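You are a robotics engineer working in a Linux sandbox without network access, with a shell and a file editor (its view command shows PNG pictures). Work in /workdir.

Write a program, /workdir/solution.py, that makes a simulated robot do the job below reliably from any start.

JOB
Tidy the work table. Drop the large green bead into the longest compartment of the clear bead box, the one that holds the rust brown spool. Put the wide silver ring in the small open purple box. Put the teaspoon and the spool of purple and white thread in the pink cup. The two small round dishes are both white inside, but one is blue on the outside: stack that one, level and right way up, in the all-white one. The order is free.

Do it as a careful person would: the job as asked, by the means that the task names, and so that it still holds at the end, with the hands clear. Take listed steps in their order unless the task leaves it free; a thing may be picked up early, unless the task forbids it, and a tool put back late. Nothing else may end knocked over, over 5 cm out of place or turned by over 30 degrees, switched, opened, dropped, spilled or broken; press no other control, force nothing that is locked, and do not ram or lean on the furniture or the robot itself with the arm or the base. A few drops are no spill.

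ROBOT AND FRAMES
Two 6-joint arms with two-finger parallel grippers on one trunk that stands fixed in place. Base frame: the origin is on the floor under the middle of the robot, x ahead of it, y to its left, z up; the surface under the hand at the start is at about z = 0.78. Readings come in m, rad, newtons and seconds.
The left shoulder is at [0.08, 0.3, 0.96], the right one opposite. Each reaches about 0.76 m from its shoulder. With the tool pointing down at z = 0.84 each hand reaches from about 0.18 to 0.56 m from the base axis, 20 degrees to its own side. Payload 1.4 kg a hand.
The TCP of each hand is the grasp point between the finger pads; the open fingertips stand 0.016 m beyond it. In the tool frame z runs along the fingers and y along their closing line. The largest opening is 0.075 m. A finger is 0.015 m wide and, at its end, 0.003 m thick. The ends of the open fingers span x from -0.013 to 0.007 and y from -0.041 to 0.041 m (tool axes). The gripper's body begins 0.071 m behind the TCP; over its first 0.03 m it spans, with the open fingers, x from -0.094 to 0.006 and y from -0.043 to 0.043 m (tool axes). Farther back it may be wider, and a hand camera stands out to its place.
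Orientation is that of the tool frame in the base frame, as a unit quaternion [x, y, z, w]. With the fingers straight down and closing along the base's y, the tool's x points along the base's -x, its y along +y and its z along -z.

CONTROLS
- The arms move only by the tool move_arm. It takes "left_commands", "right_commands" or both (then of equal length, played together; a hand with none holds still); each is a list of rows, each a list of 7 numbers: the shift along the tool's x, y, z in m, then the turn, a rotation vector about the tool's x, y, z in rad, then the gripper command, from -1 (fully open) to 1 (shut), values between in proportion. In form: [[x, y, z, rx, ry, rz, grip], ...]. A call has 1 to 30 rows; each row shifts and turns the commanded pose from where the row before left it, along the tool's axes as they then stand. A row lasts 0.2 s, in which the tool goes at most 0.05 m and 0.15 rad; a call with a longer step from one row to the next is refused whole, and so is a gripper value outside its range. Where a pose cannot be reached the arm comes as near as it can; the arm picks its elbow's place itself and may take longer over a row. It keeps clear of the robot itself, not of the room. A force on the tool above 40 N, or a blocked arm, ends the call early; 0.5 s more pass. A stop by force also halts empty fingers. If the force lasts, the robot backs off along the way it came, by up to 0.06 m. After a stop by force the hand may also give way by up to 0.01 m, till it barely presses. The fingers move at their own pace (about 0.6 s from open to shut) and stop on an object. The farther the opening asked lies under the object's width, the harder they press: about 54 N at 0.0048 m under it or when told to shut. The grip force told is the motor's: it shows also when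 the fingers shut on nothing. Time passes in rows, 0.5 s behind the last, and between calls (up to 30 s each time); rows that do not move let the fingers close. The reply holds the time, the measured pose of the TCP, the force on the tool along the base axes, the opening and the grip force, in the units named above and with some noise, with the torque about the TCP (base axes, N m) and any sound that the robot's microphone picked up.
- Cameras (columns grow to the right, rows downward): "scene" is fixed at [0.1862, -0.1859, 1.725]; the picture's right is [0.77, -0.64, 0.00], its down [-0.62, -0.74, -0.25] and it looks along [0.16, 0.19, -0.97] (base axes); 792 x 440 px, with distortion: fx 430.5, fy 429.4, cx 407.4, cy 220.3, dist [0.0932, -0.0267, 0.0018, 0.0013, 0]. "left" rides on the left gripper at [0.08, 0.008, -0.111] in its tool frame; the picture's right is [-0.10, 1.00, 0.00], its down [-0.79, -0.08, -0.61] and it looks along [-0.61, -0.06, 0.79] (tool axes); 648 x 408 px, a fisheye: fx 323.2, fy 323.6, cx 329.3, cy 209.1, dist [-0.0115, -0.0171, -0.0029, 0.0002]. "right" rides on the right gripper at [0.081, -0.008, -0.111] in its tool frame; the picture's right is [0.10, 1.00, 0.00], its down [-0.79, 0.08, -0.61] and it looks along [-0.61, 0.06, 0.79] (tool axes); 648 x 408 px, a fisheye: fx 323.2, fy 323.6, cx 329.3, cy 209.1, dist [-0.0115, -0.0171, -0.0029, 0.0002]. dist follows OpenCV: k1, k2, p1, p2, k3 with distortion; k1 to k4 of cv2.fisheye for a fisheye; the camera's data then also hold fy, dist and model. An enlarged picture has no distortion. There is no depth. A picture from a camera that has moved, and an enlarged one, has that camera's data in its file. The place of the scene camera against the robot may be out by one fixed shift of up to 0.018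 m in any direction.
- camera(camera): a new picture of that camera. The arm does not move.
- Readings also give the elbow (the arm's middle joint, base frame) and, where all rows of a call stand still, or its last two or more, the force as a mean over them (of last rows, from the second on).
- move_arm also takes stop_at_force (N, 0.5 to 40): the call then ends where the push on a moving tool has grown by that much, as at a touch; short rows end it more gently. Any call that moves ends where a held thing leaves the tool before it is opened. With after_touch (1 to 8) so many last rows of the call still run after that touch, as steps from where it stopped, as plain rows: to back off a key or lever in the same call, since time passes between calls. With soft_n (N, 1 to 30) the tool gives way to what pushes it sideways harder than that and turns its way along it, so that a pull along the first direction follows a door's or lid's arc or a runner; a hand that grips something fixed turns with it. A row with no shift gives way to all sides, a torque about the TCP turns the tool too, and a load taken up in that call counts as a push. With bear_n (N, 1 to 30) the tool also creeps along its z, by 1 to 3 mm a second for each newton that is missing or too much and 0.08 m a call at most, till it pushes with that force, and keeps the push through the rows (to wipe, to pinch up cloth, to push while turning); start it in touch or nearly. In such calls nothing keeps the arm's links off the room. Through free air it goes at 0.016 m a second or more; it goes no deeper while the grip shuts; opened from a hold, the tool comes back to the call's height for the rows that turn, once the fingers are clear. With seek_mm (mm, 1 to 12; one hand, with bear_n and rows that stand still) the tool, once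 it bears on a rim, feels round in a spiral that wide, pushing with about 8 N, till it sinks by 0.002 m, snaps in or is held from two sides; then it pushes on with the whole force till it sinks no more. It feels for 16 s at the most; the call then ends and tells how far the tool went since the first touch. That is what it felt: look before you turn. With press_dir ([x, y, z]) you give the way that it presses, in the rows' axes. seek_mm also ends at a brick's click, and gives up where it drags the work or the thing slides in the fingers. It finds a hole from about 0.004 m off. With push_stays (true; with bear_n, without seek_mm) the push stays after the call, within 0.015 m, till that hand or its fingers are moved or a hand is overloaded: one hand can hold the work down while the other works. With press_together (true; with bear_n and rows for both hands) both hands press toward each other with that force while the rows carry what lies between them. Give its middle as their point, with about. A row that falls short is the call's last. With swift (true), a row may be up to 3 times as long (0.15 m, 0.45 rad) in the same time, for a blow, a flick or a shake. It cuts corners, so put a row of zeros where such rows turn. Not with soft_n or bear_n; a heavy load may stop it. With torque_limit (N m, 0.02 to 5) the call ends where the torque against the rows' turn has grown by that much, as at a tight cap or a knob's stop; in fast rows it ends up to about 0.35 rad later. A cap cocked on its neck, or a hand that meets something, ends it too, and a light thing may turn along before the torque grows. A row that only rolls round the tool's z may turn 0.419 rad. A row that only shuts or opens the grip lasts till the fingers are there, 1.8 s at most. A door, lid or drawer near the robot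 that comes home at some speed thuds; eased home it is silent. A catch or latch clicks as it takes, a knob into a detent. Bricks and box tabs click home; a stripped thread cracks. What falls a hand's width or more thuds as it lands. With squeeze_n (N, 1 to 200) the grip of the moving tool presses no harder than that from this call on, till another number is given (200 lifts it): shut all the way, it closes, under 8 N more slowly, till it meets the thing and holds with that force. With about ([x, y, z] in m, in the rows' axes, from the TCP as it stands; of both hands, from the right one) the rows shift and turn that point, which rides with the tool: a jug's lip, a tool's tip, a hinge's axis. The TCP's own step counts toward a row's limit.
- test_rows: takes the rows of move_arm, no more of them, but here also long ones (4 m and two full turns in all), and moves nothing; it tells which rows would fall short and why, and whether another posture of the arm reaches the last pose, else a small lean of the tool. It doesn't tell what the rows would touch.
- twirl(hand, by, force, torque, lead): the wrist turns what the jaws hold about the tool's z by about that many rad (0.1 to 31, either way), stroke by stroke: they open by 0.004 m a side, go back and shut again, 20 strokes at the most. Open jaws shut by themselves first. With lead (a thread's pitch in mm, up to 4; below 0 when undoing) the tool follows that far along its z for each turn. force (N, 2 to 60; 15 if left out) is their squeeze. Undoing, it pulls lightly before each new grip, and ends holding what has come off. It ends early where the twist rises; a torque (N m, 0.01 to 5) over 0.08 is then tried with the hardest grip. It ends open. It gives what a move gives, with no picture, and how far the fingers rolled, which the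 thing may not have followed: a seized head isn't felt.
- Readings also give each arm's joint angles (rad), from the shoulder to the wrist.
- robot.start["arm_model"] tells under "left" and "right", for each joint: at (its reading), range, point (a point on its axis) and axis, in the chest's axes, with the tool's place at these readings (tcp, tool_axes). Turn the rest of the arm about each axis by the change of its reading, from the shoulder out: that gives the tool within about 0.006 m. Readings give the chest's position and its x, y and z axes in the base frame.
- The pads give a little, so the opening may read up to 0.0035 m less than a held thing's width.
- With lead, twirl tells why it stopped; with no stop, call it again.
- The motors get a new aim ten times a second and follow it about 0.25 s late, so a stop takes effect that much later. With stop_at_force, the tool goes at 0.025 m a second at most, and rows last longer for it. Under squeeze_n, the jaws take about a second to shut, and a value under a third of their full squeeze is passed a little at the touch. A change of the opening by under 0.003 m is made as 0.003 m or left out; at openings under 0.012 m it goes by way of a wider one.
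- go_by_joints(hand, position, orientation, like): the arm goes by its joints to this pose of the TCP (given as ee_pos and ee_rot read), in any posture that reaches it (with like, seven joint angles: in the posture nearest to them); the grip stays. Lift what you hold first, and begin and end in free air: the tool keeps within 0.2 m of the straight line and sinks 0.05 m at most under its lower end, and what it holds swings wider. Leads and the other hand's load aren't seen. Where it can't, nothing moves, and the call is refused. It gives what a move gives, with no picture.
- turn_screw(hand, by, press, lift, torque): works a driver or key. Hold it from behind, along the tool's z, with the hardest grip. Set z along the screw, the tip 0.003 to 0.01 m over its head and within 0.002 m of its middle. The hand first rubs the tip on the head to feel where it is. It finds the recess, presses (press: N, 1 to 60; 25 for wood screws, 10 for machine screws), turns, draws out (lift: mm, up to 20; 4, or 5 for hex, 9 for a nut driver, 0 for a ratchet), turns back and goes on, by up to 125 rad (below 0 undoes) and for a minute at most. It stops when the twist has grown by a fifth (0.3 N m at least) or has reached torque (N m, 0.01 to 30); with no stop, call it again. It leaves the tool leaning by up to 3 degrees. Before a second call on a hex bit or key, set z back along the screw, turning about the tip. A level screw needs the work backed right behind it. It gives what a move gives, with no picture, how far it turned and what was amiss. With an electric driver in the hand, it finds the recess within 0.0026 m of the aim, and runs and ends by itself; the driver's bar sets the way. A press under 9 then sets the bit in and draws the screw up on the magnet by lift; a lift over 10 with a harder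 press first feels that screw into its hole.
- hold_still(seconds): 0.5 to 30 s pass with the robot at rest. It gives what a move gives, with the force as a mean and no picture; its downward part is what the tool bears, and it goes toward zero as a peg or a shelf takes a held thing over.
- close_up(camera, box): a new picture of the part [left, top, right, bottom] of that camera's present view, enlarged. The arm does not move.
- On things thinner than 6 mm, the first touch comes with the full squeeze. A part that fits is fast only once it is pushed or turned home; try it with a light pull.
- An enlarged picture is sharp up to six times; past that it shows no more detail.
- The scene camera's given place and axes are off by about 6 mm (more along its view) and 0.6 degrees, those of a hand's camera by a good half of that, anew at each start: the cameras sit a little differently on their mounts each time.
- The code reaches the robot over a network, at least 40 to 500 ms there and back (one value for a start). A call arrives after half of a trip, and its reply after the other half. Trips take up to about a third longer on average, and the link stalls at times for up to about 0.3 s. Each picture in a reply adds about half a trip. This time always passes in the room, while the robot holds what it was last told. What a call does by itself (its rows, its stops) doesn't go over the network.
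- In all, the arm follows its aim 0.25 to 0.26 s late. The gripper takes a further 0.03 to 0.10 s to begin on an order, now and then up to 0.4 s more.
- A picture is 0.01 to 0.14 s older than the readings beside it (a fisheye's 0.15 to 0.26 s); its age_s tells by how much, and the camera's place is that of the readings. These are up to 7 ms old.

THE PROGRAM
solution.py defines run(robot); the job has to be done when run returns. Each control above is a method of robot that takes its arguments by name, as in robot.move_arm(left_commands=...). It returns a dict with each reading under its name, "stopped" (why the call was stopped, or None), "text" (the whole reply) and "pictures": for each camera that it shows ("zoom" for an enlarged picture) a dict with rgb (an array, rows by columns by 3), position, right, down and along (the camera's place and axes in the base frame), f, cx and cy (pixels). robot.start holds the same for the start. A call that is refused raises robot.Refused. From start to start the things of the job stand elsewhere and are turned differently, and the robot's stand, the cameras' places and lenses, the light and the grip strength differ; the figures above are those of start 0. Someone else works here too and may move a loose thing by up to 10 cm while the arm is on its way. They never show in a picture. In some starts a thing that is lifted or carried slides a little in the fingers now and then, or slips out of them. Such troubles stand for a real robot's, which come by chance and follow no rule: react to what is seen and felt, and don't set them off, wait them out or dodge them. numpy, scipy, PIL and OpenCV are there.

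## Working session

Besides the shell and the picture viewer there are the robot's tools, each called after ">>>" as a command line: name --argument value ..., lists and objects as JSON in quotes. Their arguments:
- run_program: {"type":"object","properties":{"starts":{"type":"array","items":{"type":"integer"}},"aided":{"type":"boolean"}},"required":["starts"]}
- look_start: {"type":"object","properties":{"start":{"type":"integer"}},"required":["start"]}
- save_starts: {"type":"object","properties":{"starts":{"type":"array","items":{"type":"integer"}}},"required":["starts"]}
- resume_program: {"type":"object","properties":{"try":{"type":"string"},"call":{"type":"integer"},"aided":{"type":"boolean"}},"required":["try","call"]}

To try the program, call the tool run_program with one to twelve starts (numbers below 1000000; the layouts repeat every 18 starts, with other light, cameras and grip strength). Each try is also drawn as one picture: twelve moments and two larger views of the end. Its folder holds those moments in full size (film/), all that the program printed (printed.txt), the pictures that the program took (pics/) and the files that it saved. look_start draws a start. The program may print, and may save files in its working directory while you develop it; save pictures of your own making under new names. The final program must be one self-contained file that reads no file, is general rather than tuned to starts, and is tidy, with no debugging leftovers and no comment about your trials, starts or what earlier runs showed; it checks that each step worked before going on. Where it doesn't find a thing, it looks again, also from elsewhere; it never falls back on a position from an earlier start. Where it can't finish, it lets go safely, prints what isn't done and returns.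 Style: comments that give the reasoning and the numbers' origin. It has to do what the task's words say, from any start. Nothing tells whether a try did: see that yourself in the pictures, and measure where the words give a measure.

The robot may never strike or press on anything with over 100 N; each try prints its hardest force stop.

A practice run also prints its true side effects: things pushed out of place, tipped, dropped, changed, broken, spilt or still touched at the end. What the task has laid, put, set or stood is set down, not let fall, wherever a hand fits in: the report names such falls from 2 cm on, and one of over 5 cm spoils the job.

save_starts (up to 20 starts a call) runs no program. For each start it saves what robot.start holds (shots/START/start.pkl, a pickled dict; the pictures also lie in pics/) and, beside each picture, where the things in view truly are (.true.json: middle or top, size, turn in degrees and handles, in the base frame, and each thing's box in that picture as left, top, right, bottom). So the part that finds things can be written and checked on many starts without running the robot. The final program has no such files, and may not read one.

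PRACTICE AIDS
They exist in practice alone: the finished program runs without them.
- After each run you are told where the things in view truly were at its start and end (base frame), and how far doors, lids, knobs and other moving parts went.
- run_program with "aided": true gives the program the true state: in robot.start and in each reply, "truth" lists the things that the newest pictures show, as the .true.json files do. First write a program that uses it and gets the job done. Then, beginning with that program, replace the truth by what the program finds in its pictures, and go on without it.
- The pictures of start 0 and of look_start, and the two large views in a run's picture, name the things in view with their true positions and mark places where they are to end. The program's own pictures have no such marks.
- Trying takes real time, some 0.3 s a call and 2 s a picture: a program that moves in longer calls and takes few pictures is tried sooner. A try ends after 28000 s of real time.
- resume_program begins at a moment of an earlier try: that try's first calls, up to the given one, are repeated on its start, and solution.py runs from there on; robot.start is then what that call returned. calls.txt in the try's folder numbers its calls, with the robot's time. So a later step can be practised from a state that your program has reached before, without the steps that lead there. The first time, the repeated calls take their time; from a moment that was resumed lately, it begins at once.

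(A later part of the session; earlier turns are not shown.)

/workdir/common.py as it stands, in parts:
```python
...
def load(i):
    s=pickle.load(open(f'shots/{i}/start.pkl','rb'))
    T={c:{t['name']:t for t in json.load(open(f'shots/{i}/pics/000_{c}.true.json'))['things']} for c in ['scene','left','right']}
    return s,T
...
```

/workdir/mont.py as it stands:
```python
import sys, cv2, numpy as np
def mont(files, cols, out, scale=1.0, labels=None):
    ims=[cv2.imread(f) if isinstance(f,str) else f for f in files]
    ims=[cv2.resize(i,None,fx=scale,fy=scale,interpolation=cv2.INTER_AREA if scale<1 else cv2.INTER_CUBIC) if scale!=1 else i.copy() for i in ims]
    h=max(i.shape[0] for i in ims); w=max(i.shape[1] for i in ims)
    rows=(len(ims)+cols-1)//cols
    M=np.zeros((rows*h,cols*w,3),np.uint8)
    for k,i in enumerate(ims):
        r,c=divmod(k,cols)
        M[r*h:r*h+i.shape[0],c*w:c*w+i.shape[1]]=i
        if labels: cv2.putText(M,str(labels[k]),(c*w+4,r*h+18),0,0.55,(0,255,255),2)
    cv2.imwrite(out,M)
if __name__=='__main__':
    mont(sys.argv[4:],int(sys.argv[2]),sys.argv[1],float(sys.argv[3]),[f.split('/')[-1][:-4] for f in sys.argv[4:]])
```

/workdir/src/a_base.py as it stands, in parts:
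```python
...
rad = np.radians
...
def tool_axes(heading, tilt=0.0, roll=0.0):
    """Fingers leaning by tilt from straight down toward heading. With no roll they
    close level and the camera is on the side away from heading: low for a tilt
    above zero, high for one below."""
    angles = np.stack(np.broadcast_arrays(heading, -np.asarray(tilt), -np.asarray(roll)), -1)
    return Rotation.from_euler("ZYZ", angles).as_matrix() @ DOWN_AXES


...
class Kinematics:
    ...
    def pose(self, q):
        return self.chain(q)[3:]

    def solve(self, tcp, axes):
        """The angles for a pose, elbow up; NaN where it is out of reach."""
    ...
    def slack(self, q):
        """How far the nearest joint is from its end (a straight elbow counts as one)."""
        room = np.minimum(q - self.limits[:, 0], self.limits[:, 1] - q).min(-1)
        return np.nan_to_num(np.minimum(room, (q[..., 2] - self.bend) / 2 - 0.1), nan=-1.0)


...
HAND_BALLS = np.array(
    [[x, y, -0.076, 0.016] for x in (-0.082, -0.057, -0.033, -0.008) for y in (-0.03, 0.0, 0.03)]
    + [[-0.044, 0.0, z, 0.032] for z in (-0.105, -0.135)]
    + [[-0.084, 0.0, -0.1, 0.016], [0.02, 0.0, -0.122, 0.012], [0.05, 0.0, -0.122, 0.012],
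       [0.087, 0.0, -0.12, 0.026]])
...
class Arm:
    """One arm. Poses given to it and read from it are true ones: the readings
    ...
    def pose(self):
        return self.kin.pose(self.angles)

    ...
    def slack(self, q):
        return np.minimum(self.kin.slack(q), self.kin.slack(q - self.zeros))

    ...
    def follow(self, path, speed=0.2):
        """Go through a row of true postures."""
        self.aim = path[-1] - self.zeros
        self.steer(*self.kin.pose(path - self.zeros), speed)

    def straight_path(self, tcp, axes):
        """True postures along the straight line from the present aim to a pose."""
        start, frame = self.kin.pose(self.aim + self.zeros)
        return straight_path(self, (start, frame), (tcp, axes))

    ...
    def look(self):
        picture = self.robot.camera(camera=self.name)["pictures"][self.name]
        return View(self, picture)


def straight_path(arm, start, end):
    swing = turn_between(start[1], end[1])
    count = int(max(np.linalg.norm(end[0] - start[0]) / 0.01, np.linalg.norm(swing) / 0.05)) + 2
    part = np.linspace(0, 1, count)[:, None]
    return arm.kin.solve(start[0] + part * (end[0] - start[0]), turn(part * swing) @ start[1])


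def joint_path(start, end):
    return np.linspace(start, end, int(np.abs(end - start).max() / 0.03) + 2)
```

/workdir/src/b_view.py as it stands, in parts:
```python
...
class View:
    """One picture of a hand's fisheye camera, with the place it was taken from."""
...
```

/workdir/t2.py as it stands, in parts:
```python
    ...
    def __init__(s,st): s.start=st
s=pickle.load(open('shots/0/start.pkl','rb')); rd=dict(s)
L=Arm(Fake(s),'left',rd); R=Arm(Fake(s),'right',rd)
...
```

View /workdir/v/a.png

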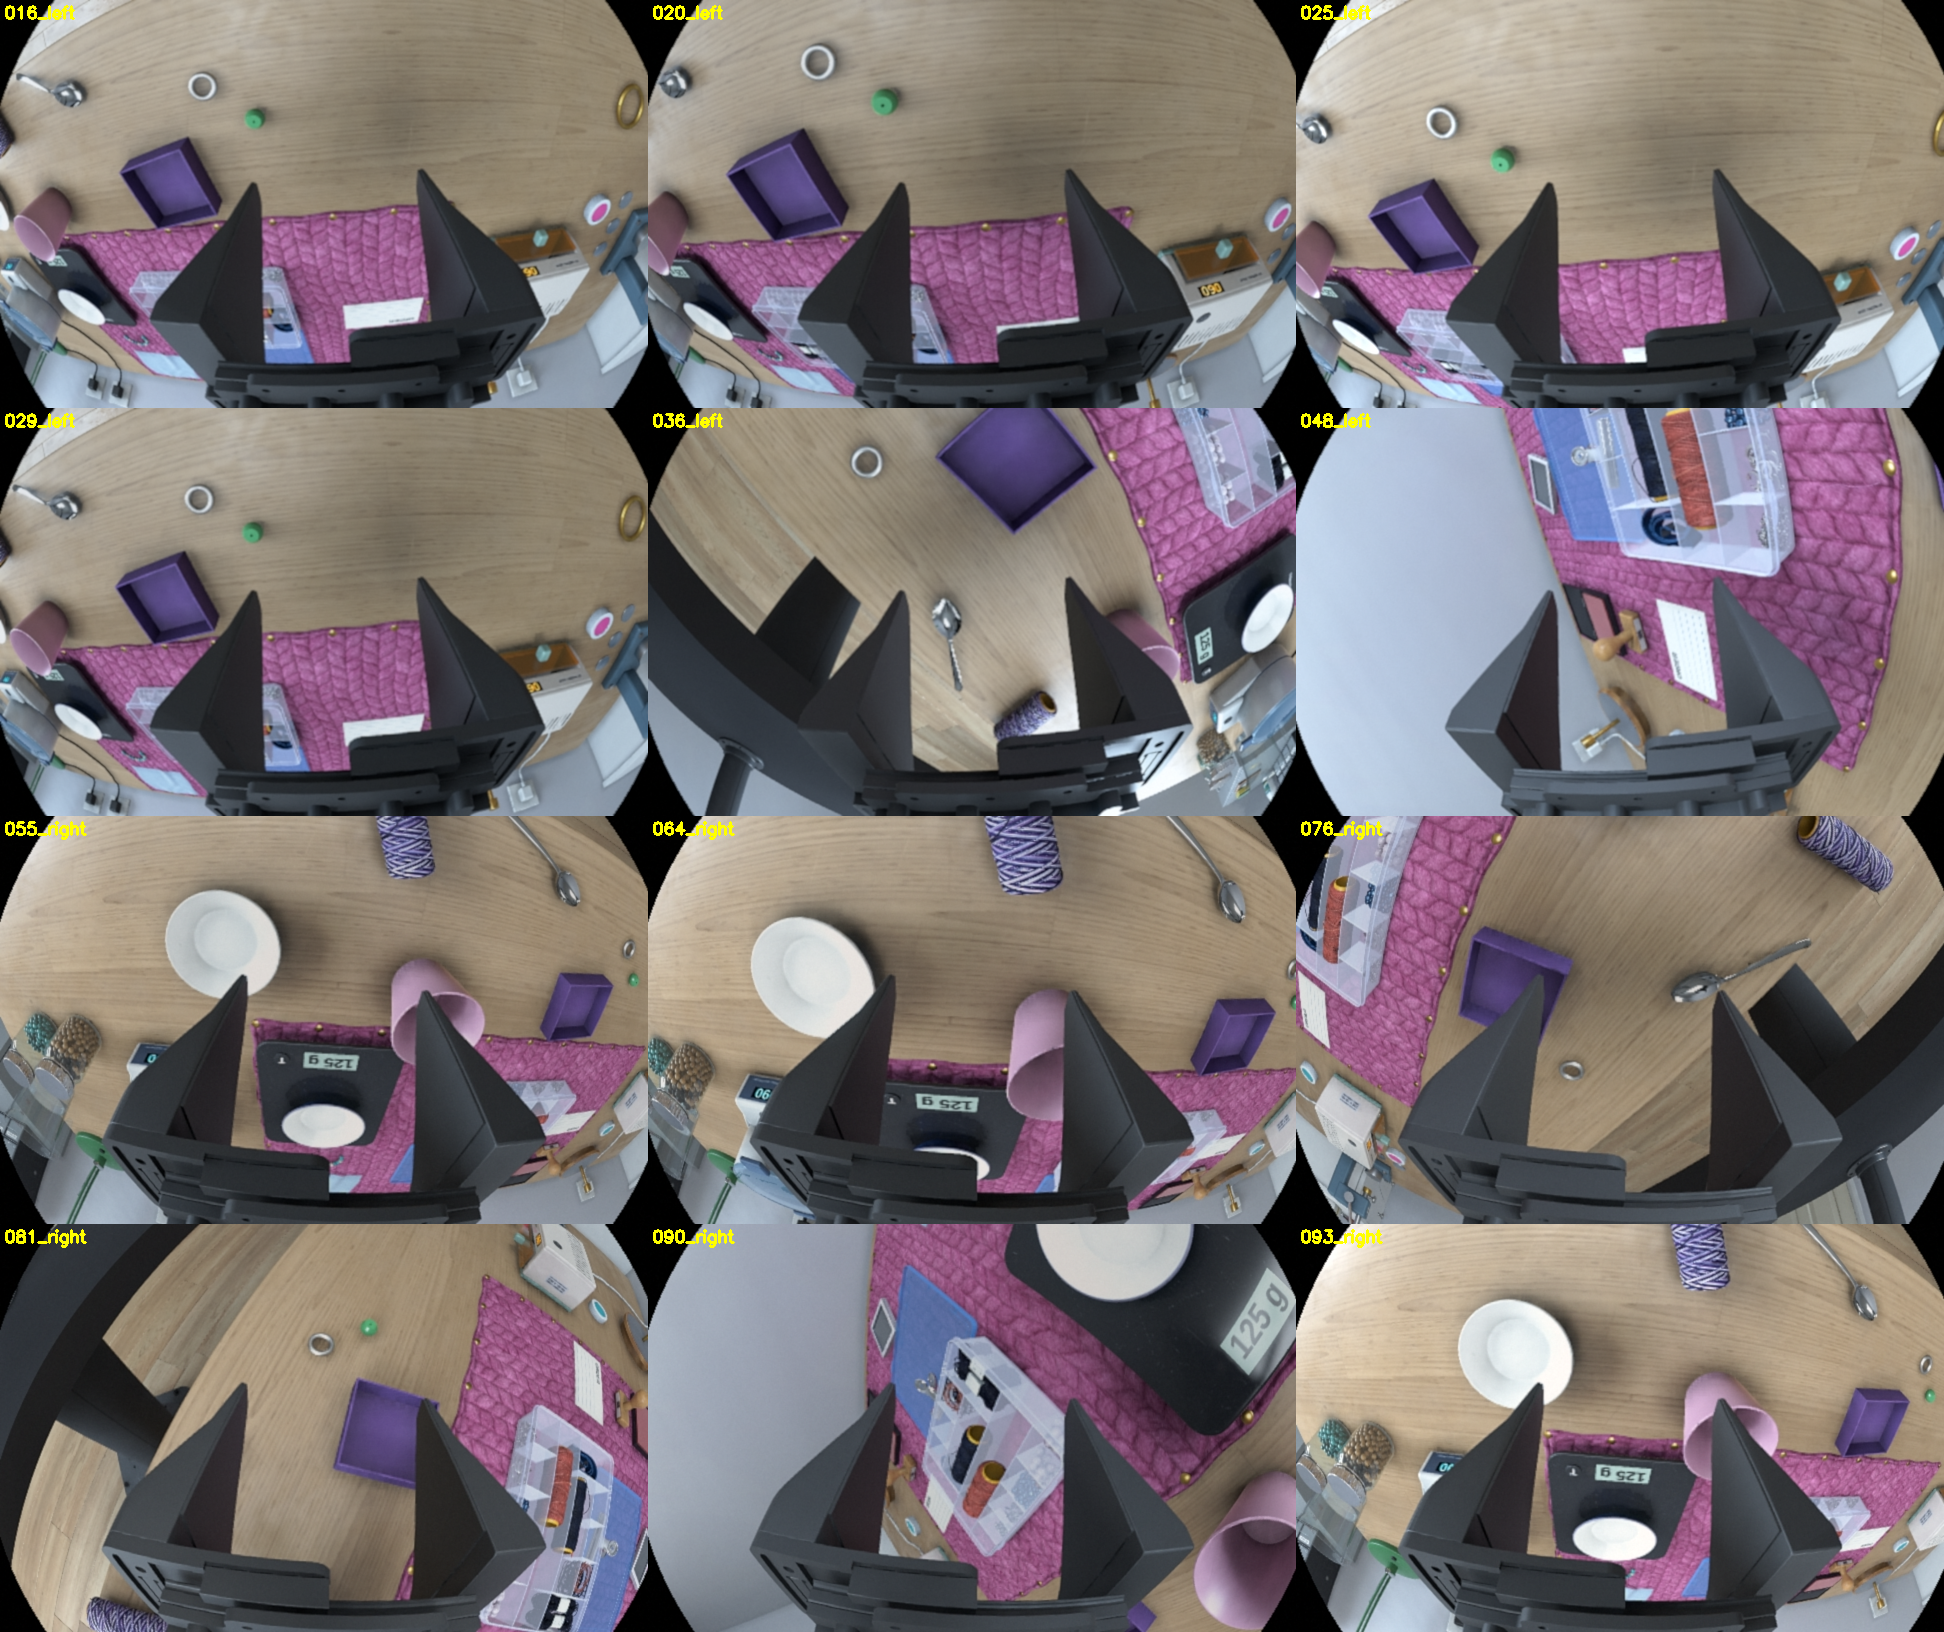

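```bash
cd /workdir && df -h . | tail -1 && cat runs/004_start10/calls.txt | head -20 && cat runs/004_start10/pics/016_left.json && 
cat > build.sh <<'EOF'
#!/bin/bash
# usage: build.sh [dev tail]   -> solution.py
cd /workdir
cat src/a_base.py src/b_view.py $(ls src/[c-j]_*.py 2>/dev/null) > solution.py
if [ -n "$1" ]; then cat dev/log.py "$@" >> solution.py; fi
python3 -m py_compile solution.py && wc -l solution.py
EOF
chmod +x build.sh; mkdir -p dev
cat > dev/log.py <<'EOF'


# ---- development only
import pickle, time, traceback
LOG = []
class Logged:
    def __init__(s, robot):
        s._r = robot; s.start = robot.start; s.Refused = robot.Refused; s.n = 0; s.truth = {}
        s.note_truth(robot.start)
        LOG.append(('start', 0, {}, s.strip(robot.start)))
    def note_truth(s, r):
        t = r.get('truth')
        if t:
            for k in (t['things'] if isinstance(t, dict) and 'things' in t else t):
                if isinstance(k, dict): s.truth[k['name']] = k
    def strip(s, r):
        d = {k: v for k, v in r.items() if k not in ('pictures',)}
        d['pictures'] = {c: {k: v for k, v in p.items() if k != 'rgb'} for c, p in r.get('pictures', {}).items()}
        return d
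    def __getattr__(s, name):
        f = getattr(s._r, name)
        def call(**kw):
            r = f(**kw); s.n += 1; s.note_truth(r)
            LOG.append((name, s.n, kw, s.strip(r)))
            return r
        return call
def note(*a):
    LOG.append(('note', 0, {}, a))
def dev_run(robot, body):
    R = Logged(robot); t0 = time.process_time()
    try: body(R)
    except Exception: print(traceback.format_exc()[-900:])
    finally:
        pickle.dump(LOG, open('log.pkl', 'wb')); print('calls', R.n, 'cpu %.0f' % (time.process_time() - t0))
EOF
cat > dev/survey.py <<'EOF'
SURVEY = [(0.40, 0.30, 0.97, 0, 0, 0), (0.42, 0.30, 0.96, 90, 0, 0), (0.30, 0.30, 1.00, 0, -10, 0), (0.45, 0.32, 1.02, 10, 20, 0),
          (0.56, 0.17, 1.02, -10, 35, 0), (0.60, 0.13, 1.0, -20, 40, 90), (0.45, 0.10, 1.0, -25, 20, 0), (0.50, 0.08, 1.0, -25, 25, -90),
          (0.42, 0.10, 0.98, -100, 40, 0), (0.38, 0.28, 0.96, -110, 0, 0), (0.27, 0.12, 0.99, -25, 0, 0)]
def body(robot):
    rd = dict(robot.start)
    arms = [Arm(robot, n, rd) for n in ('left', 'right')]
    for arm in arms:
        p, R = arm.pose
        arm.follow(arm.straight_path(np.array([p[0], p[1], 0.97]), R), 0.15)
    for arm in arms:
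        s = arm.sign
        for k, (x, y, z, h, t, r) in enumerate(SURVEY + [(0.25, 0.52, 0.98, 40, 0, 0)]):
            q = arm.kin.solve(np.array([x, s * y, z]), tool_axes(rad(s * h), rad(t), rad(s * r)))
            arm.follow(joint_path(arm.aim + arm.zeros, q), 0.2)
            note('aim', q)
            if k < len(SURVEY): arm.look()
def run(robot): dev_run(robot, body)
EOF
./build.sh dev/survey.py && cat > t3.py <<'EOF'
import pickle
exec(open('solution.py').read())
class Fake:
    def __init__(s,st): s.start=st
s=pickle.load(open('shots/0/start.pkl','rb')); rd=dict(s)
L=Arm(Fake(s),'left',rd); q0=L.angles
for x,y,z,h,t,r in SURVEY+ [(0.25, 0.52, 0.98, 40, 0, 0)]:
    q=L.kin.solve(np.array([x,y,z]),tool_axes(rad(h),rad(t),rad(r))); P=joint_path(q0,q); tcp,ax=L.kin.pose(P)
    balls=tcp[:,None]+HAND_BALLS[:,:3]@np.swapaxes(ax,1,2)
    print((x,y,z,h,t,r),q.round(2),L.slack(q).round(2),'min tcp z %.3f ball z %.3f'%(tcp[:,2].min(),(balls[...,2]-HAND_BALLS[:,3]).min()), 'min y %.2f'%balls[...,1].min()); q0=q
EOF
python3 t3.py
```

```text
/dev/vda        252G  1.9G   80G   3% /
1 1.1 s move_arm
2 5.3 s move_arm
3 6.6 s move_arm
4 10.8 s move_arm
5 11.2 s camera
6 11.7 s close_up
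7 12.2 s close_up
8 12.6 s close_up
9 13.1 s close_up
10 13.6 s close_up
11 14.1 s close_up
12 18.9 s move_arm
13 19.2 s camera
14 20.6 s move_arm
15 21.0 s camera
16 22.2 s move_arm
17 22.5 s camera
18 23.7 s move_arm
19 24.0 s camera
20 25.2 s move_arm
{"position": [0.3371, 0.2564, 1.0616], "right": [0.1033, 0.9946, 0.0113], "down": [0.7805, -0.088, 0.619], "along": [0.6167, -0.0551, -0.7853], "f": 323.2, "cx": 329.3, "cy": 209.1, "fy": 323.6, "dist": [-0.0115, -0.0171, -0.0029, 0.0002], "model": "fisheye", "age_s": 0.19}551 solution.py
(0.4, 0.3, 0.97, 0, 0, 0) [0.   0.44 1.33 1.38 1.57 0.  ] 0.16 min tcp z 0.885 ball z 0.945 min y 0.27
(0.42, 0.3, 0.96, 90, 0, 0) [-0.12  0.35  1.49  1.3   1.57  1.45] 0.24 min tcp z 0.960 ball z 1.020 min y 0.21
(0.3, 0.3, 1.0, 0, -10, 0) [0.   0.2  1.57 1.55 1.57 0.  ] -0.01 min tcp z 0.960 ball z 1.020 min y 0.21
(0.45, 0.32, 1.02, 10, 20, 0) [-0.05  0.32  1.29  1.19  1.61  0.12] 0.35 min tcp z 0.999 ball z 1.045 min y 0.27
(0.56, 0.17, 1.02, -10, 35, 0) [0.27 0.61 0.93 0.99 1.62 0.07] 0.25 min tcp z 1.020 ball z 1.042 min y 0.14
(0.6, 0.13, 1.0, -20, 40, 90) [ 0.39  0.56  1.26  0.63  1.6  -1.54] 0.41 min tcp z 1.000 ball z 1.023 min y 0.06
(0.45, 0.1, 1.0, -25, 20, 0) [0.48 0.52 1.09 1.19 1.58 0.04] 0.32 min tcp z 0.989 ball z 1.023 min y 0.05
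(0.5, 0.08, 1.0, -25, 25, -90) [0.36 0.47 1.25 0.99 1.54 1.51] 0.4 min tcp z 0.996 ball z 1.040 min y 0.02
(0.42, 0.1, 0.98, -100, 40, 0) [ 0.33  0.44  1.33  1.24  0.88 -1.37] 0.29 min tcp z 0.977 ball z 0.990 min y 0.02
(0.38, 0.28, 0.96, -110, 0, 0) [ 0.2   0.15  1.74  1.25  1.57 -1.72] 0.29 min tcp z 0.959 ball z 0.990 min y 0.08
(0.27, 0.12, 0.99, -25, 0, 0) [0.67 0.18 1.59 1.37 1.57 0.24] 0.16 min tcp z 0.960 ball z 1.020 min y 0.06
(0.25, 0.52, 0.98, 40, 0, 0) [-0.84  0.24  1.56  1.35  1.57 -0.14] 0.19 min tcp z 0.980 ball z 1.040 min y 0.06
```

```bash
cd /workdir && sed -i 's/(0.30, 0.30, 1.00, 0, -10, 0)/(0.29, 0.30, 0.99, 0, 0, 0)/' dev/survey.py && ./build.sh dev/survey.py
```

```text
551 solution.py
```

>>> run_program --starts '[0,2,7,9]' --aided true

```text
start 0: the program ran to its end; ended at 81 s after 48 calls; force stops 0; side effects: none; picture: runs/007_start0/film.png
truly, at the start (base frame, m): large green ceramic bead middle [0.419, 0.223, 0.787], turned -47.0 degrees; long cell of the bead box top [0.66, 0.15, 0.786], turned -90.0 degrees; wide silver ring middle [0.439, 0.352, 0.783], turned 33.0 degrees; flat bracelet box middle [0.338, 0.222, 0.793], turned -162.0 degrees; bead spoon middle [0.318, 0.094, 0.787], turned -19.0 degrees; weighing cup middle [0.462, -0.003, 0.818], turned -85.0 degrees; spool of purple and white waxed thread middle [0.334, -0.011, 0.799], turned 95.0 degrees; dish for finished pieces middle [0.658, -0.135, 0.814], turned -90.0 degrees; trinket dish middle [0.338, -0.169, 0.792], turned -166.0 degrees; start key of the ultrasonic cleaner middle [0.583, -0.34, 0.831], slid to -0.0 (shut 0.0, open 0.002); bead scale tare button middle [0.554, -0.19, 0.803], slid to -0.0 (shut 0.0, open 0.002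); silver flower link middle [0.609, 0.249, 0.789], turned -114.0 degrees; silver flower link middle [0.608, 0.235, 0.787], turned -48.0 degrees; silver flower link middle [0.622, 0.256, 0.788], turned -42.0 degrees; lid middle [0.565, -0.49, 0.874], turned -90.0 degrees; jar of wooden beads middle [0.565, -0.49, 0.829], turned -90.0 degrees
truly, at the end (base frame, m): large green ceramic bead middle [0.419, 0.223, 0.787], turned -47.0 degrees; long cell of the bead box top [0.66, 0.15, 0.786], turned -90.0 degrees; wide silver ring middle [0.439, 0.352, 0.783], turned 33.0 degrees; flat bracelet box middle [0.338, 0.222, 0.793], turned -162.0 degrees; bead spoon middle [0.318, 0.094, 0.787], turned -19.0 degrees; weighing cup middle [0.462, -0.003, 0.818], turned -85.0 degrees; spool of purple and white waxed thread middle [0.334, -0.011, 0.799], turned 95.0 degrees; dish for finished pieces middle [0.658, -0.135, 0.814], turned -90.0 degrees; trinket dish middle [0.338, -0.169, 0.792], turned -166.0 degrees; lid middle [0.565, -0.49, 0.874], turned -90.0 degrees; lid middle [0.565, -0.585, 0.874], turned -90.0 degrees; jar of wooden beads middle [0.565, -0.49, 0.829], turned -90.0 degrees; jar of turquoise glass beads middle [0.565, -0.585, 0.829], turned -90.0 degrees; start key of the UV lamp middle [0.615, 0.575, 0.869], slid to -0.0 (shut 0.0, open 0.002); start key of the ultrasonic cleaner middle [0.583, -0.34, 0.831], slid to -0.0 (shut 0.0, open 0.002); tray of the UV lamp middle [0.615, 0.615, 0.802], slid to 0.0 (shut 0.0, open 0.092)
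truly, parts that move: start key of the ultrasonic cleaner slides from 0 (shut) to 2 (open) mm: -0 at the start, -0 to -0 on the way, -0 at the end; bead scale tare button slides from 0 (shut) to 2 (open) mm: -0 at the start, -0 to -0 on the way, -0 at the end; lid of the ultrasonic cleaner turns from 0 (shut) to 102 (open) degrees: -0 at the start, -0 to -0 on the way, -0 at the end; start key of the UV lamp slides from 0 (shut) to 2 (open) mm: -0 at the start, -0 to -0 on the way, -0 at the end; tray of the UV lamp slides from 0 (shut) to 92 (open) mm: 0 at the start, 0 to 0 on the way, 0 at the end
calls 48 cpu 0

start 2: the program ran to its end; ended at 82 s after 48 calls; force stops 0; side effects: none; picture: runs/007_start2/film.png
truly, at the start (base frame, m): large green ceramic bead middle [0.487, 0.198, 0.787], turned 96.0 degrees; long cell of the bead box top [0.76, 0.1, 0.786], turned -90.0 degrees; wide silver ring middle [0.432, 0.172, 0.783], turned 0.0 degrees; flat bracelet box middle [0.435, 0.266, 0.793], turned 1.0 degrees; bead spoon middle [0.403, -0.077, 0.787], turned -110.0 degrees; weighing cup middle [0.569, 0.025, 0.818], turned 58.0 degrees; spool of purple and white waxed thread middle [0.521, -0.122, 0.799], turned 48.0 degrees; dish for finished pieces middle [0.758, -0.185, 0.814], turned -90.0 degrees; trinket dish middle [0.47, -0.299, 0.792], turned -92.0 degrees; bead scale tare button middle [0.654, -0.24, 0.803], slid to -0.0 (shut 0.0, open 0.002); start key of the ultrasonic cleaner middle [0.683, -0.39, 0.831], slid to -0.0 (shut 0.0, open 0.002); silver flower link middle [0.709, 0.199, 0.789], turned -114.0 degrees; silver flower link middle [0.708, 0.185, 0.787], turned -48.0 degrees; silver flower link middle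 [0.722, 0.206, 0.788], turned -42.0 degrees; silver flower link middle [0.719, 0.195, 0.788], turned -70.0 degrees; lid middle [0.665, -0.54, 0.874], turned -90.0 degrees
truly, at the end (base frame, m): large green ceramic bead middle [0.487, 0.198, 0.787], turned 96.0 degrees; long cell of the bead box top [0.76, 0.1, 0.786], turned -90.0 degrees; wide silver ring middle [0.432, 0.172, 0.783], turned 0.0 degrees; flat bracelet box middle [0.435, 0.266, 0.793], turned 1.0 degrees; bead spoon middle [0.403, -0.077, 0.787], turned -110.0 degrees; weighing cup middle [0.569, 0.025, 0.818], turned 58.0 degrees; spool of purple and white waxed thread middle [0.521, -0.122, 0.799], turned 48.0 degrees; dish for finished pieces middle [0.758, -0.185, 0.814], turned -90.0 degrees; trinket dish middle [0.47, -0.299, 0.792], turned -92.0 degrees; lid middle [0.665, -0.54, 0.874], turned -90.0 degrees; lid middle [0.665, -0.635, 0.874], turned -90.0 degrees; jar of wooden beads middle [0.665, -0.54, 0.829], turned -90.0 degrees
truly, parts that move: bead scale tare button slides from 0 (shut) to 2 (open) mm: -0 at the start, -0 to -0 on the way, -0 at the end; start key of the ultrasonic cleaner slides from 0 (shut) to 2 (open) mm: -0 at the start, -0 to -0 on the way, -0 at the end; lid of the ultrasonic cleaner turns from 0 (shut) to 102 (open) degrees: -0 at the start, -0 to -0 on the way, -0 at the end; start key of the UV lamp slides from 0 (shut) to 2 (open) mm: -0 at the start, -0 to -0 on the way, -0 at the end
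calls 48 cpu 0

start 7: the program ran to its end; ended at 86 s after 48 calls; force stops 0; side effects: none; picture: runs/007_start7/film.png
truly, at the start (base frame, m): large green ceramic bead middle [0.592, 0.144, 0.787], turned 160.0 degrees; long cell of the bead box top [0.76, 0.2, 0.786], turned -90.0 degrees; wide silver ring middle [0.515, 0.29, 0.783], turned 28.0 degrees; flat bracelet box middle [0.5, 0.206, 0.793], turned 108.0 degrees; bead spoon middle [0.364, 0.226, 0.787], turned 94.0 degrees; weighing cup middle [0.423, 0.039, 0.818], turned 104.0 degrees; spool of purple and white waxed thread middle [0.537, -0.048, 0.799], turned -37.0 degrees; dish for finished pieces middle [0.758, -0.085, 0.814], turned -90.0 degrees; trinket dish middle [0.497, -0.232, 0.792], turned 66.0 degrees; start key of the ultrasonic cleaner middle [0.683, -0.29, 0.831], slid to -0.0 (shut 0.0, open 0.002); lid middle [0.665, -0.44, 0.874], turned -90.0 degrees; jar of wooden beads middle [0.665, -0.44, 0.829], turned -90.0 degrees; bead scale tare button middle [0.654, -0.14, 0.803], slid to -0.0 (shut 0.0, open 0.002); silver flower link middle [0.709, 0.299, 0.789], turned -114.0 degrees; silver flower link middle [0.708, 0.285, 0.787], turned -48.0 degrees; silver flower link middle [0.711, 0.307, 0.787], turned -10.0 degrees
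truly, at the end (base frame, m): large green ceramic bead middle [0.592, 0.144, 0.787], turned 160.0 degrees; long cell of the bead box top [0.76, 0.2, 0.786], turned -90.0 degrees; wide silver ring middle [0.515, 0.29, 0.783], turned 28.0 degrees; flat bracelet box middle [0.5, 0.206, 0.793], turned 108.0 degrees; bead spoon middle [0.364, 0.226, 0.787], turned 94.0 degrees; weighing cup middle [0.423, 0.039, 0.818], turned 104.0 degrees; spool of purple and white waxed thread middle [0.537, -0.048, 0.799], turned -37.0 degrees; dish for finished pieces middle [0.758, -0.085, 0.814], turned -90.0 degrees; trinket dish middle [0.497, -0.232, 0.792], turned 66.0 degrees; brass bangle middle [0.48, 0.8, 0.784], turned -90.0 degrees; lid middle [0.665, -0.535, 0.874], turned -90.0 degrees; lid middle [0.665, -0.44, 0.874], turned -90.0 degrees; jar of turquoise glass beads middle [0.665, -0.535, 0.829], turned -90.0 degrees; jar of wooden beads middle [0.665, -0.44, 0.829], turned -90.0 degrees
truly, parts that move: start key of the ultrasonic cleaner slides from 0 (shut) to 2 (open) mm: -0 at the start, -0 to -0 on the way, -0 at the end; bead scale tare button slides from 0 (shut) to 2 (open) mm: -0 at the start, -0 to -0 on the way, -0 at the end; lid of the ultrasonic cleaner turns from 0 (shut) to 102 (open) degrees: -0 at the start, -0 to -0 on the way, -0 at the end
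calls 48 cpu 0

start 9: the program ran to its end; ended at 87 s after 48 calls; force stops 0; side effects: none; picture: runs/007_start9/film.png
truly, at the start (base frame, m): large green ceramic bead middle [0.529, 0.307, 0.787], turned -86.0 degrees; long cell of the bead box top [0.71, 0.15, 0.786], turned -90.0 degrees; wide silver ring middle [0.485, 0.303, 0.783], turned 1.0 degrees; flat bracelet box middle [0.42, 0.218, 0.793], turned 0.0 degrees; bead spoon middle [0.361, 0.089, 0.787], turned 31.0 degrees; weighing cup middle [0.488, -0.044, 0.818], turned -72.0 degrees; spool of purple and white waxed thread middle [0.372, -0.094, 0.799], turned 100.0 degrees; dish for finished pieces middle [0.708, -0.135, 0.814], turned -90.0 degrees; trinket dish middle [0.425, -0.241, 0.792], turned -44.0 degrees; start key of the ultrasonic cleaner middle [0.633, -0.34, 0.831], slid to -0.0 (shut 0.0, open 0.002); bead scale tare button middle [0.604, -0.19, 0.803], slid to -0.0 (shut 0.0, open 0.002); brass bangle middle [0.43, 0.75, 0.784], turned -90.0 degrees; lid middle [0.615, -0.49, 0.874], turned -90.0 degrees; jar of wooden beads middle [0.615, -0.49, 0.829], turned -90.0 degrees; ultrasonic cleaner middle [0.716, -0.34, 0.833], turned -90.0 degrees; lid of the ultrasonic cleaner middle [0.729, -0.34, 0.89], turned to -0.0 degrees (shut 0.0, open 102.0)
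truly, at the end (base frame, m): large green ceramic bead middle [0.529, 0.307, 0.787], turned -86.0 degrees; long cell of the bead box top [0.71, 0.15, 0.786], turned -90.0 degrees; wide silver ring middle [0.485, 0.303, 0.783], turned 1.0 degrees; flat bracelet box middle [0.42, 0.218, 0.793], turned 0.0 degrees; bead spoon middle [0.361, 0.089, 0.787], turned 31.0 degrees; weighing cup middle [0.488, -0.044, 0.818], turned -72.0 degrees; spool of purple and white waxed thread middle [0.372, -0.094, 0.799], turned 100.0 degrees; dish for finished pieces middle [0.708, -0.135, 0.814], turned -90.0 degrees; trinket dish middle [0.425, -0.241, 0.792], turned -44.0 degrees; lid middle [0.615, -0.49, 0.874], turned -90.0 degrees; lid middle [0.615, -0.585, 0.874], turned -90.0 degrees; jar of wooden beads middle [0.615, -0.49, 0.829], turned -90.0 degrees; jar of turquoise glass beads middle [0.615, -0.585, 0.829], turned -90.0 degrees; start key of the UV lamp middle [0.665, 0.575, 0.869], slid to -0.0 (shut 0.0, open 0.002)
truly, parts that move: start key of the ultrasonic cleaner slides from 0 (shut) to 2 (open) mm: -0 at the start, -0 to -0 on the way, -0 at the end; bead scale tare button slides from 0 (shut) to 2 (open) mm: -0 at the start, -0 to -0 on the way, -0 at the end; lid of the ultrasonic cleaner turns from 0 (shut) to 102 (open) degrees: -0 at the start, -0 to -0 on the way, -0 at the end; start key of the UV lamp slides from 0 (shut) to 2 (open) mm: -0 at the start, -0 to -0 on the way, -0 at the end
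calls 48 cpu 0
```

```bash
ls /workdir/runs
```

```text
002_start0
003_start15
004_start10
004_start15
004_start2
007_start0
007_start2
007_start7
007_start9
```

```bash
cd /workdir && cat > off.py <<'EOF'
"""offline: load a logged run and rebuild arms/views"""
import pickle, glob, sys, time, cv2, numpy as np
from mont import mont
def source():
    return ''.join(open(f).read() for f in sorted(glob.glob('/workdir/src/[a-j]_*.py')))
exec(compile(source(),'sol','exec'))
NAMES={'large green ceramic bead':'bead','wide silver ring':'ring','flat bracelet box':'box','long cell of the bead box':'cell','bead spoon':'spoon','weighing cup':'cup','spool of purple and white waxed thread':'spool','dish for finished pieces':'blue','trinket dish':'white'}
class Fake:
    class Refused(Exception): pass
    def __init__(s,st): s.start=st
def truth_of(r):
    t=r.get('truth') or []
    if isinstance(t,dict): t=t.get('things',t)
    return {NAMES.get(k['name'],k['name']):k for k in t}
def load_run(d,limit=None):
    log=pickle.load(open(d+'/log.pkl','rb')); rd=dict(log[0][3]); rb=Fake(log[0][3])
    arms={n:Arm(rb,n,rd) for n in('left','right')}; views=[]; T=truth_of(log[0][3])
    files=sorted(f for f in glob.glob(d+'/pics/*.png') if not f.split('/')[-1].startswith('000') and not f.endswith('scene.png') and not f.endswith('zoom.png'))
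    k=0
    for name,n,kw,r in log[1:]:
        if name=='note': continue
        if name=='camera':
            c=kw['camera']
            if c=='scene': continue
            p=dict(r['pictures'][c]); p['rgb']=cv2.imread(files[k])[...,::-1].copy()
            v=View(arms[c],p); v.file=files[k]; v.n=n; k+=1; T.update(truth_of(r)); v.truth=dict(T); views.append(v)
            if limit and k>=limit: break
        elif name in('move_arm','hold_still'): rd.update(r)
    return log,list(arms.values()),views,T
def pos(t): return np.array(t.get('centre') or t['top'])
def bgr(v): return np.ascontiguousarray(v.rgb[...,::-1])
EOF
python3 - <<'EOF'
import os; os.chdir('/workdir')
exec(open('off.py').read())
log,arms,views,T=load_run('runs/007_start2')
print(len(views),list(T))
mont([bgr(v) for v in views[:12]],3,'v/a.png',1,list(range(12)))
for i,l in enumerate(log):
    if l[0]=='note':
        r=log[i-1][3]; n='left' if 'left_commands' in log[i-1][2] else 'right'
        print(n,np.degrees(np.array(r[n+'_joint angles'])[[0,1,3,4,5,6]]-l[3][1]).round(1),r[n+'_ft_force'])
EOF
```

```text
22 ['bead', 'cell', 'ring', 'box', 'spoon', 'cup', 'spool', 'blue', 'white', 'bead scale tare button', 'start key of the ultrasonic cleaner', 'silver flower link', 'lid', 'pink thread end', 'jar of wooden beads', 'ultrasonic cleaner', 'bead scale', 'lid of the ultrasonic cleaner', 'start key of the UV lamp', 'spool of rust brown waxed thread', 'pale pink glass bead', 'silver moon charm', 'peacock blue pearl', 'brass bangle', 'banded hank of black cord', 'bead box']
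left [ 0.  -0.   0.7 -0.4 -0.3 -0.2] [-4.4, -0.5, -3.1]
left [ 0.2  0.7 -0.4  0.  -0.1 -0.5] [3.8, -0.2, 0.9]
left [-0.3  0.3 -0.1 -0.4  0.   0.2] [3.1, 0.4, 1.8]
left [ 0.1 -0.6  0.5  0.3 -0.3 -0.4] [-5.9, -1.1, -4.2]
left [-0.1 -0.5  0.   0.5 -0.1  0.3] [-6.4, 2.0, -2.0]
left [-0.1  0.7 -0.8  0.8 -0.   0.4] [9.1, -3.0, 2.6]
left [-0.2  0.9 -0.  -0.4  0.2 -0.4] [2.0, -0.6, -0.4]
left [ 0.2  1.1 -0.6  0.4  0.3 -0.5] [4.9, -1.6, 1.8]
left [ 0.2  0.6 -0.3 -0.3  0.5  0.1] [8.0, -3.0, 3.0]
left [ 0.2  0.3 -0.  -0.3 -0.3  0.3] [6.7, -1.9, 1.9]
left [-0.2 -0.4  0.6 -0.4 -0.2 -0.1] [-5.7, 4.0, -2.8]
left [ 0.4 -0.3  0.4 -0.2  0.1  0.6] [-2.3, -2.2, -1.7]
right [ 0.1  0.   0.2  0.   0.3 -0.1] [-2.4, 1.1, -1.5]
right [ 0.1  0.3  0.2  0.   0.  -0.4] [4.1, 0.4, 1.0]
right [-0.1  0.4 -0.1 -0.2  0.   0.4] [4.2, 0.0, 2.9]
right [ 0.2  0.   0.   0.3 -0.2 -0.1] [-8.5, 0.5, -4.4]
right [-0.  -0.7  0.3  0.7 -0.4  0.3] [-6.3, -1.1, -1.8]
right [-0.2  0.6 -0.1  0.3 -0.   0.6] [4.7, 2.4, 1.2]
right [-0.2  0.4  1.  -0.8  0.2 -0.5] [1.3, 0.1, -2.0]
right [ 0.2  0.6 -0.2  0.4  0.  -0.5] [3.5, 1.6, 1.1]
right [ 0.1  0.5  0.1 -0.7  0.3  0.3] [3.7, 1.1, 1.3]
right [ 0.2  0.5 -0.  -0.4 -0.6  0.3] [2.9, 1.6, 0.5]
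right [-0.3 -0.3  0.4 -0.3 -0.3 -0.3] [-2.4, -2.3, -2.0]
right [-0.  -0.4  0.7 -0.2  0.2  0.2] [0.8, 0.2, 0.4]
```

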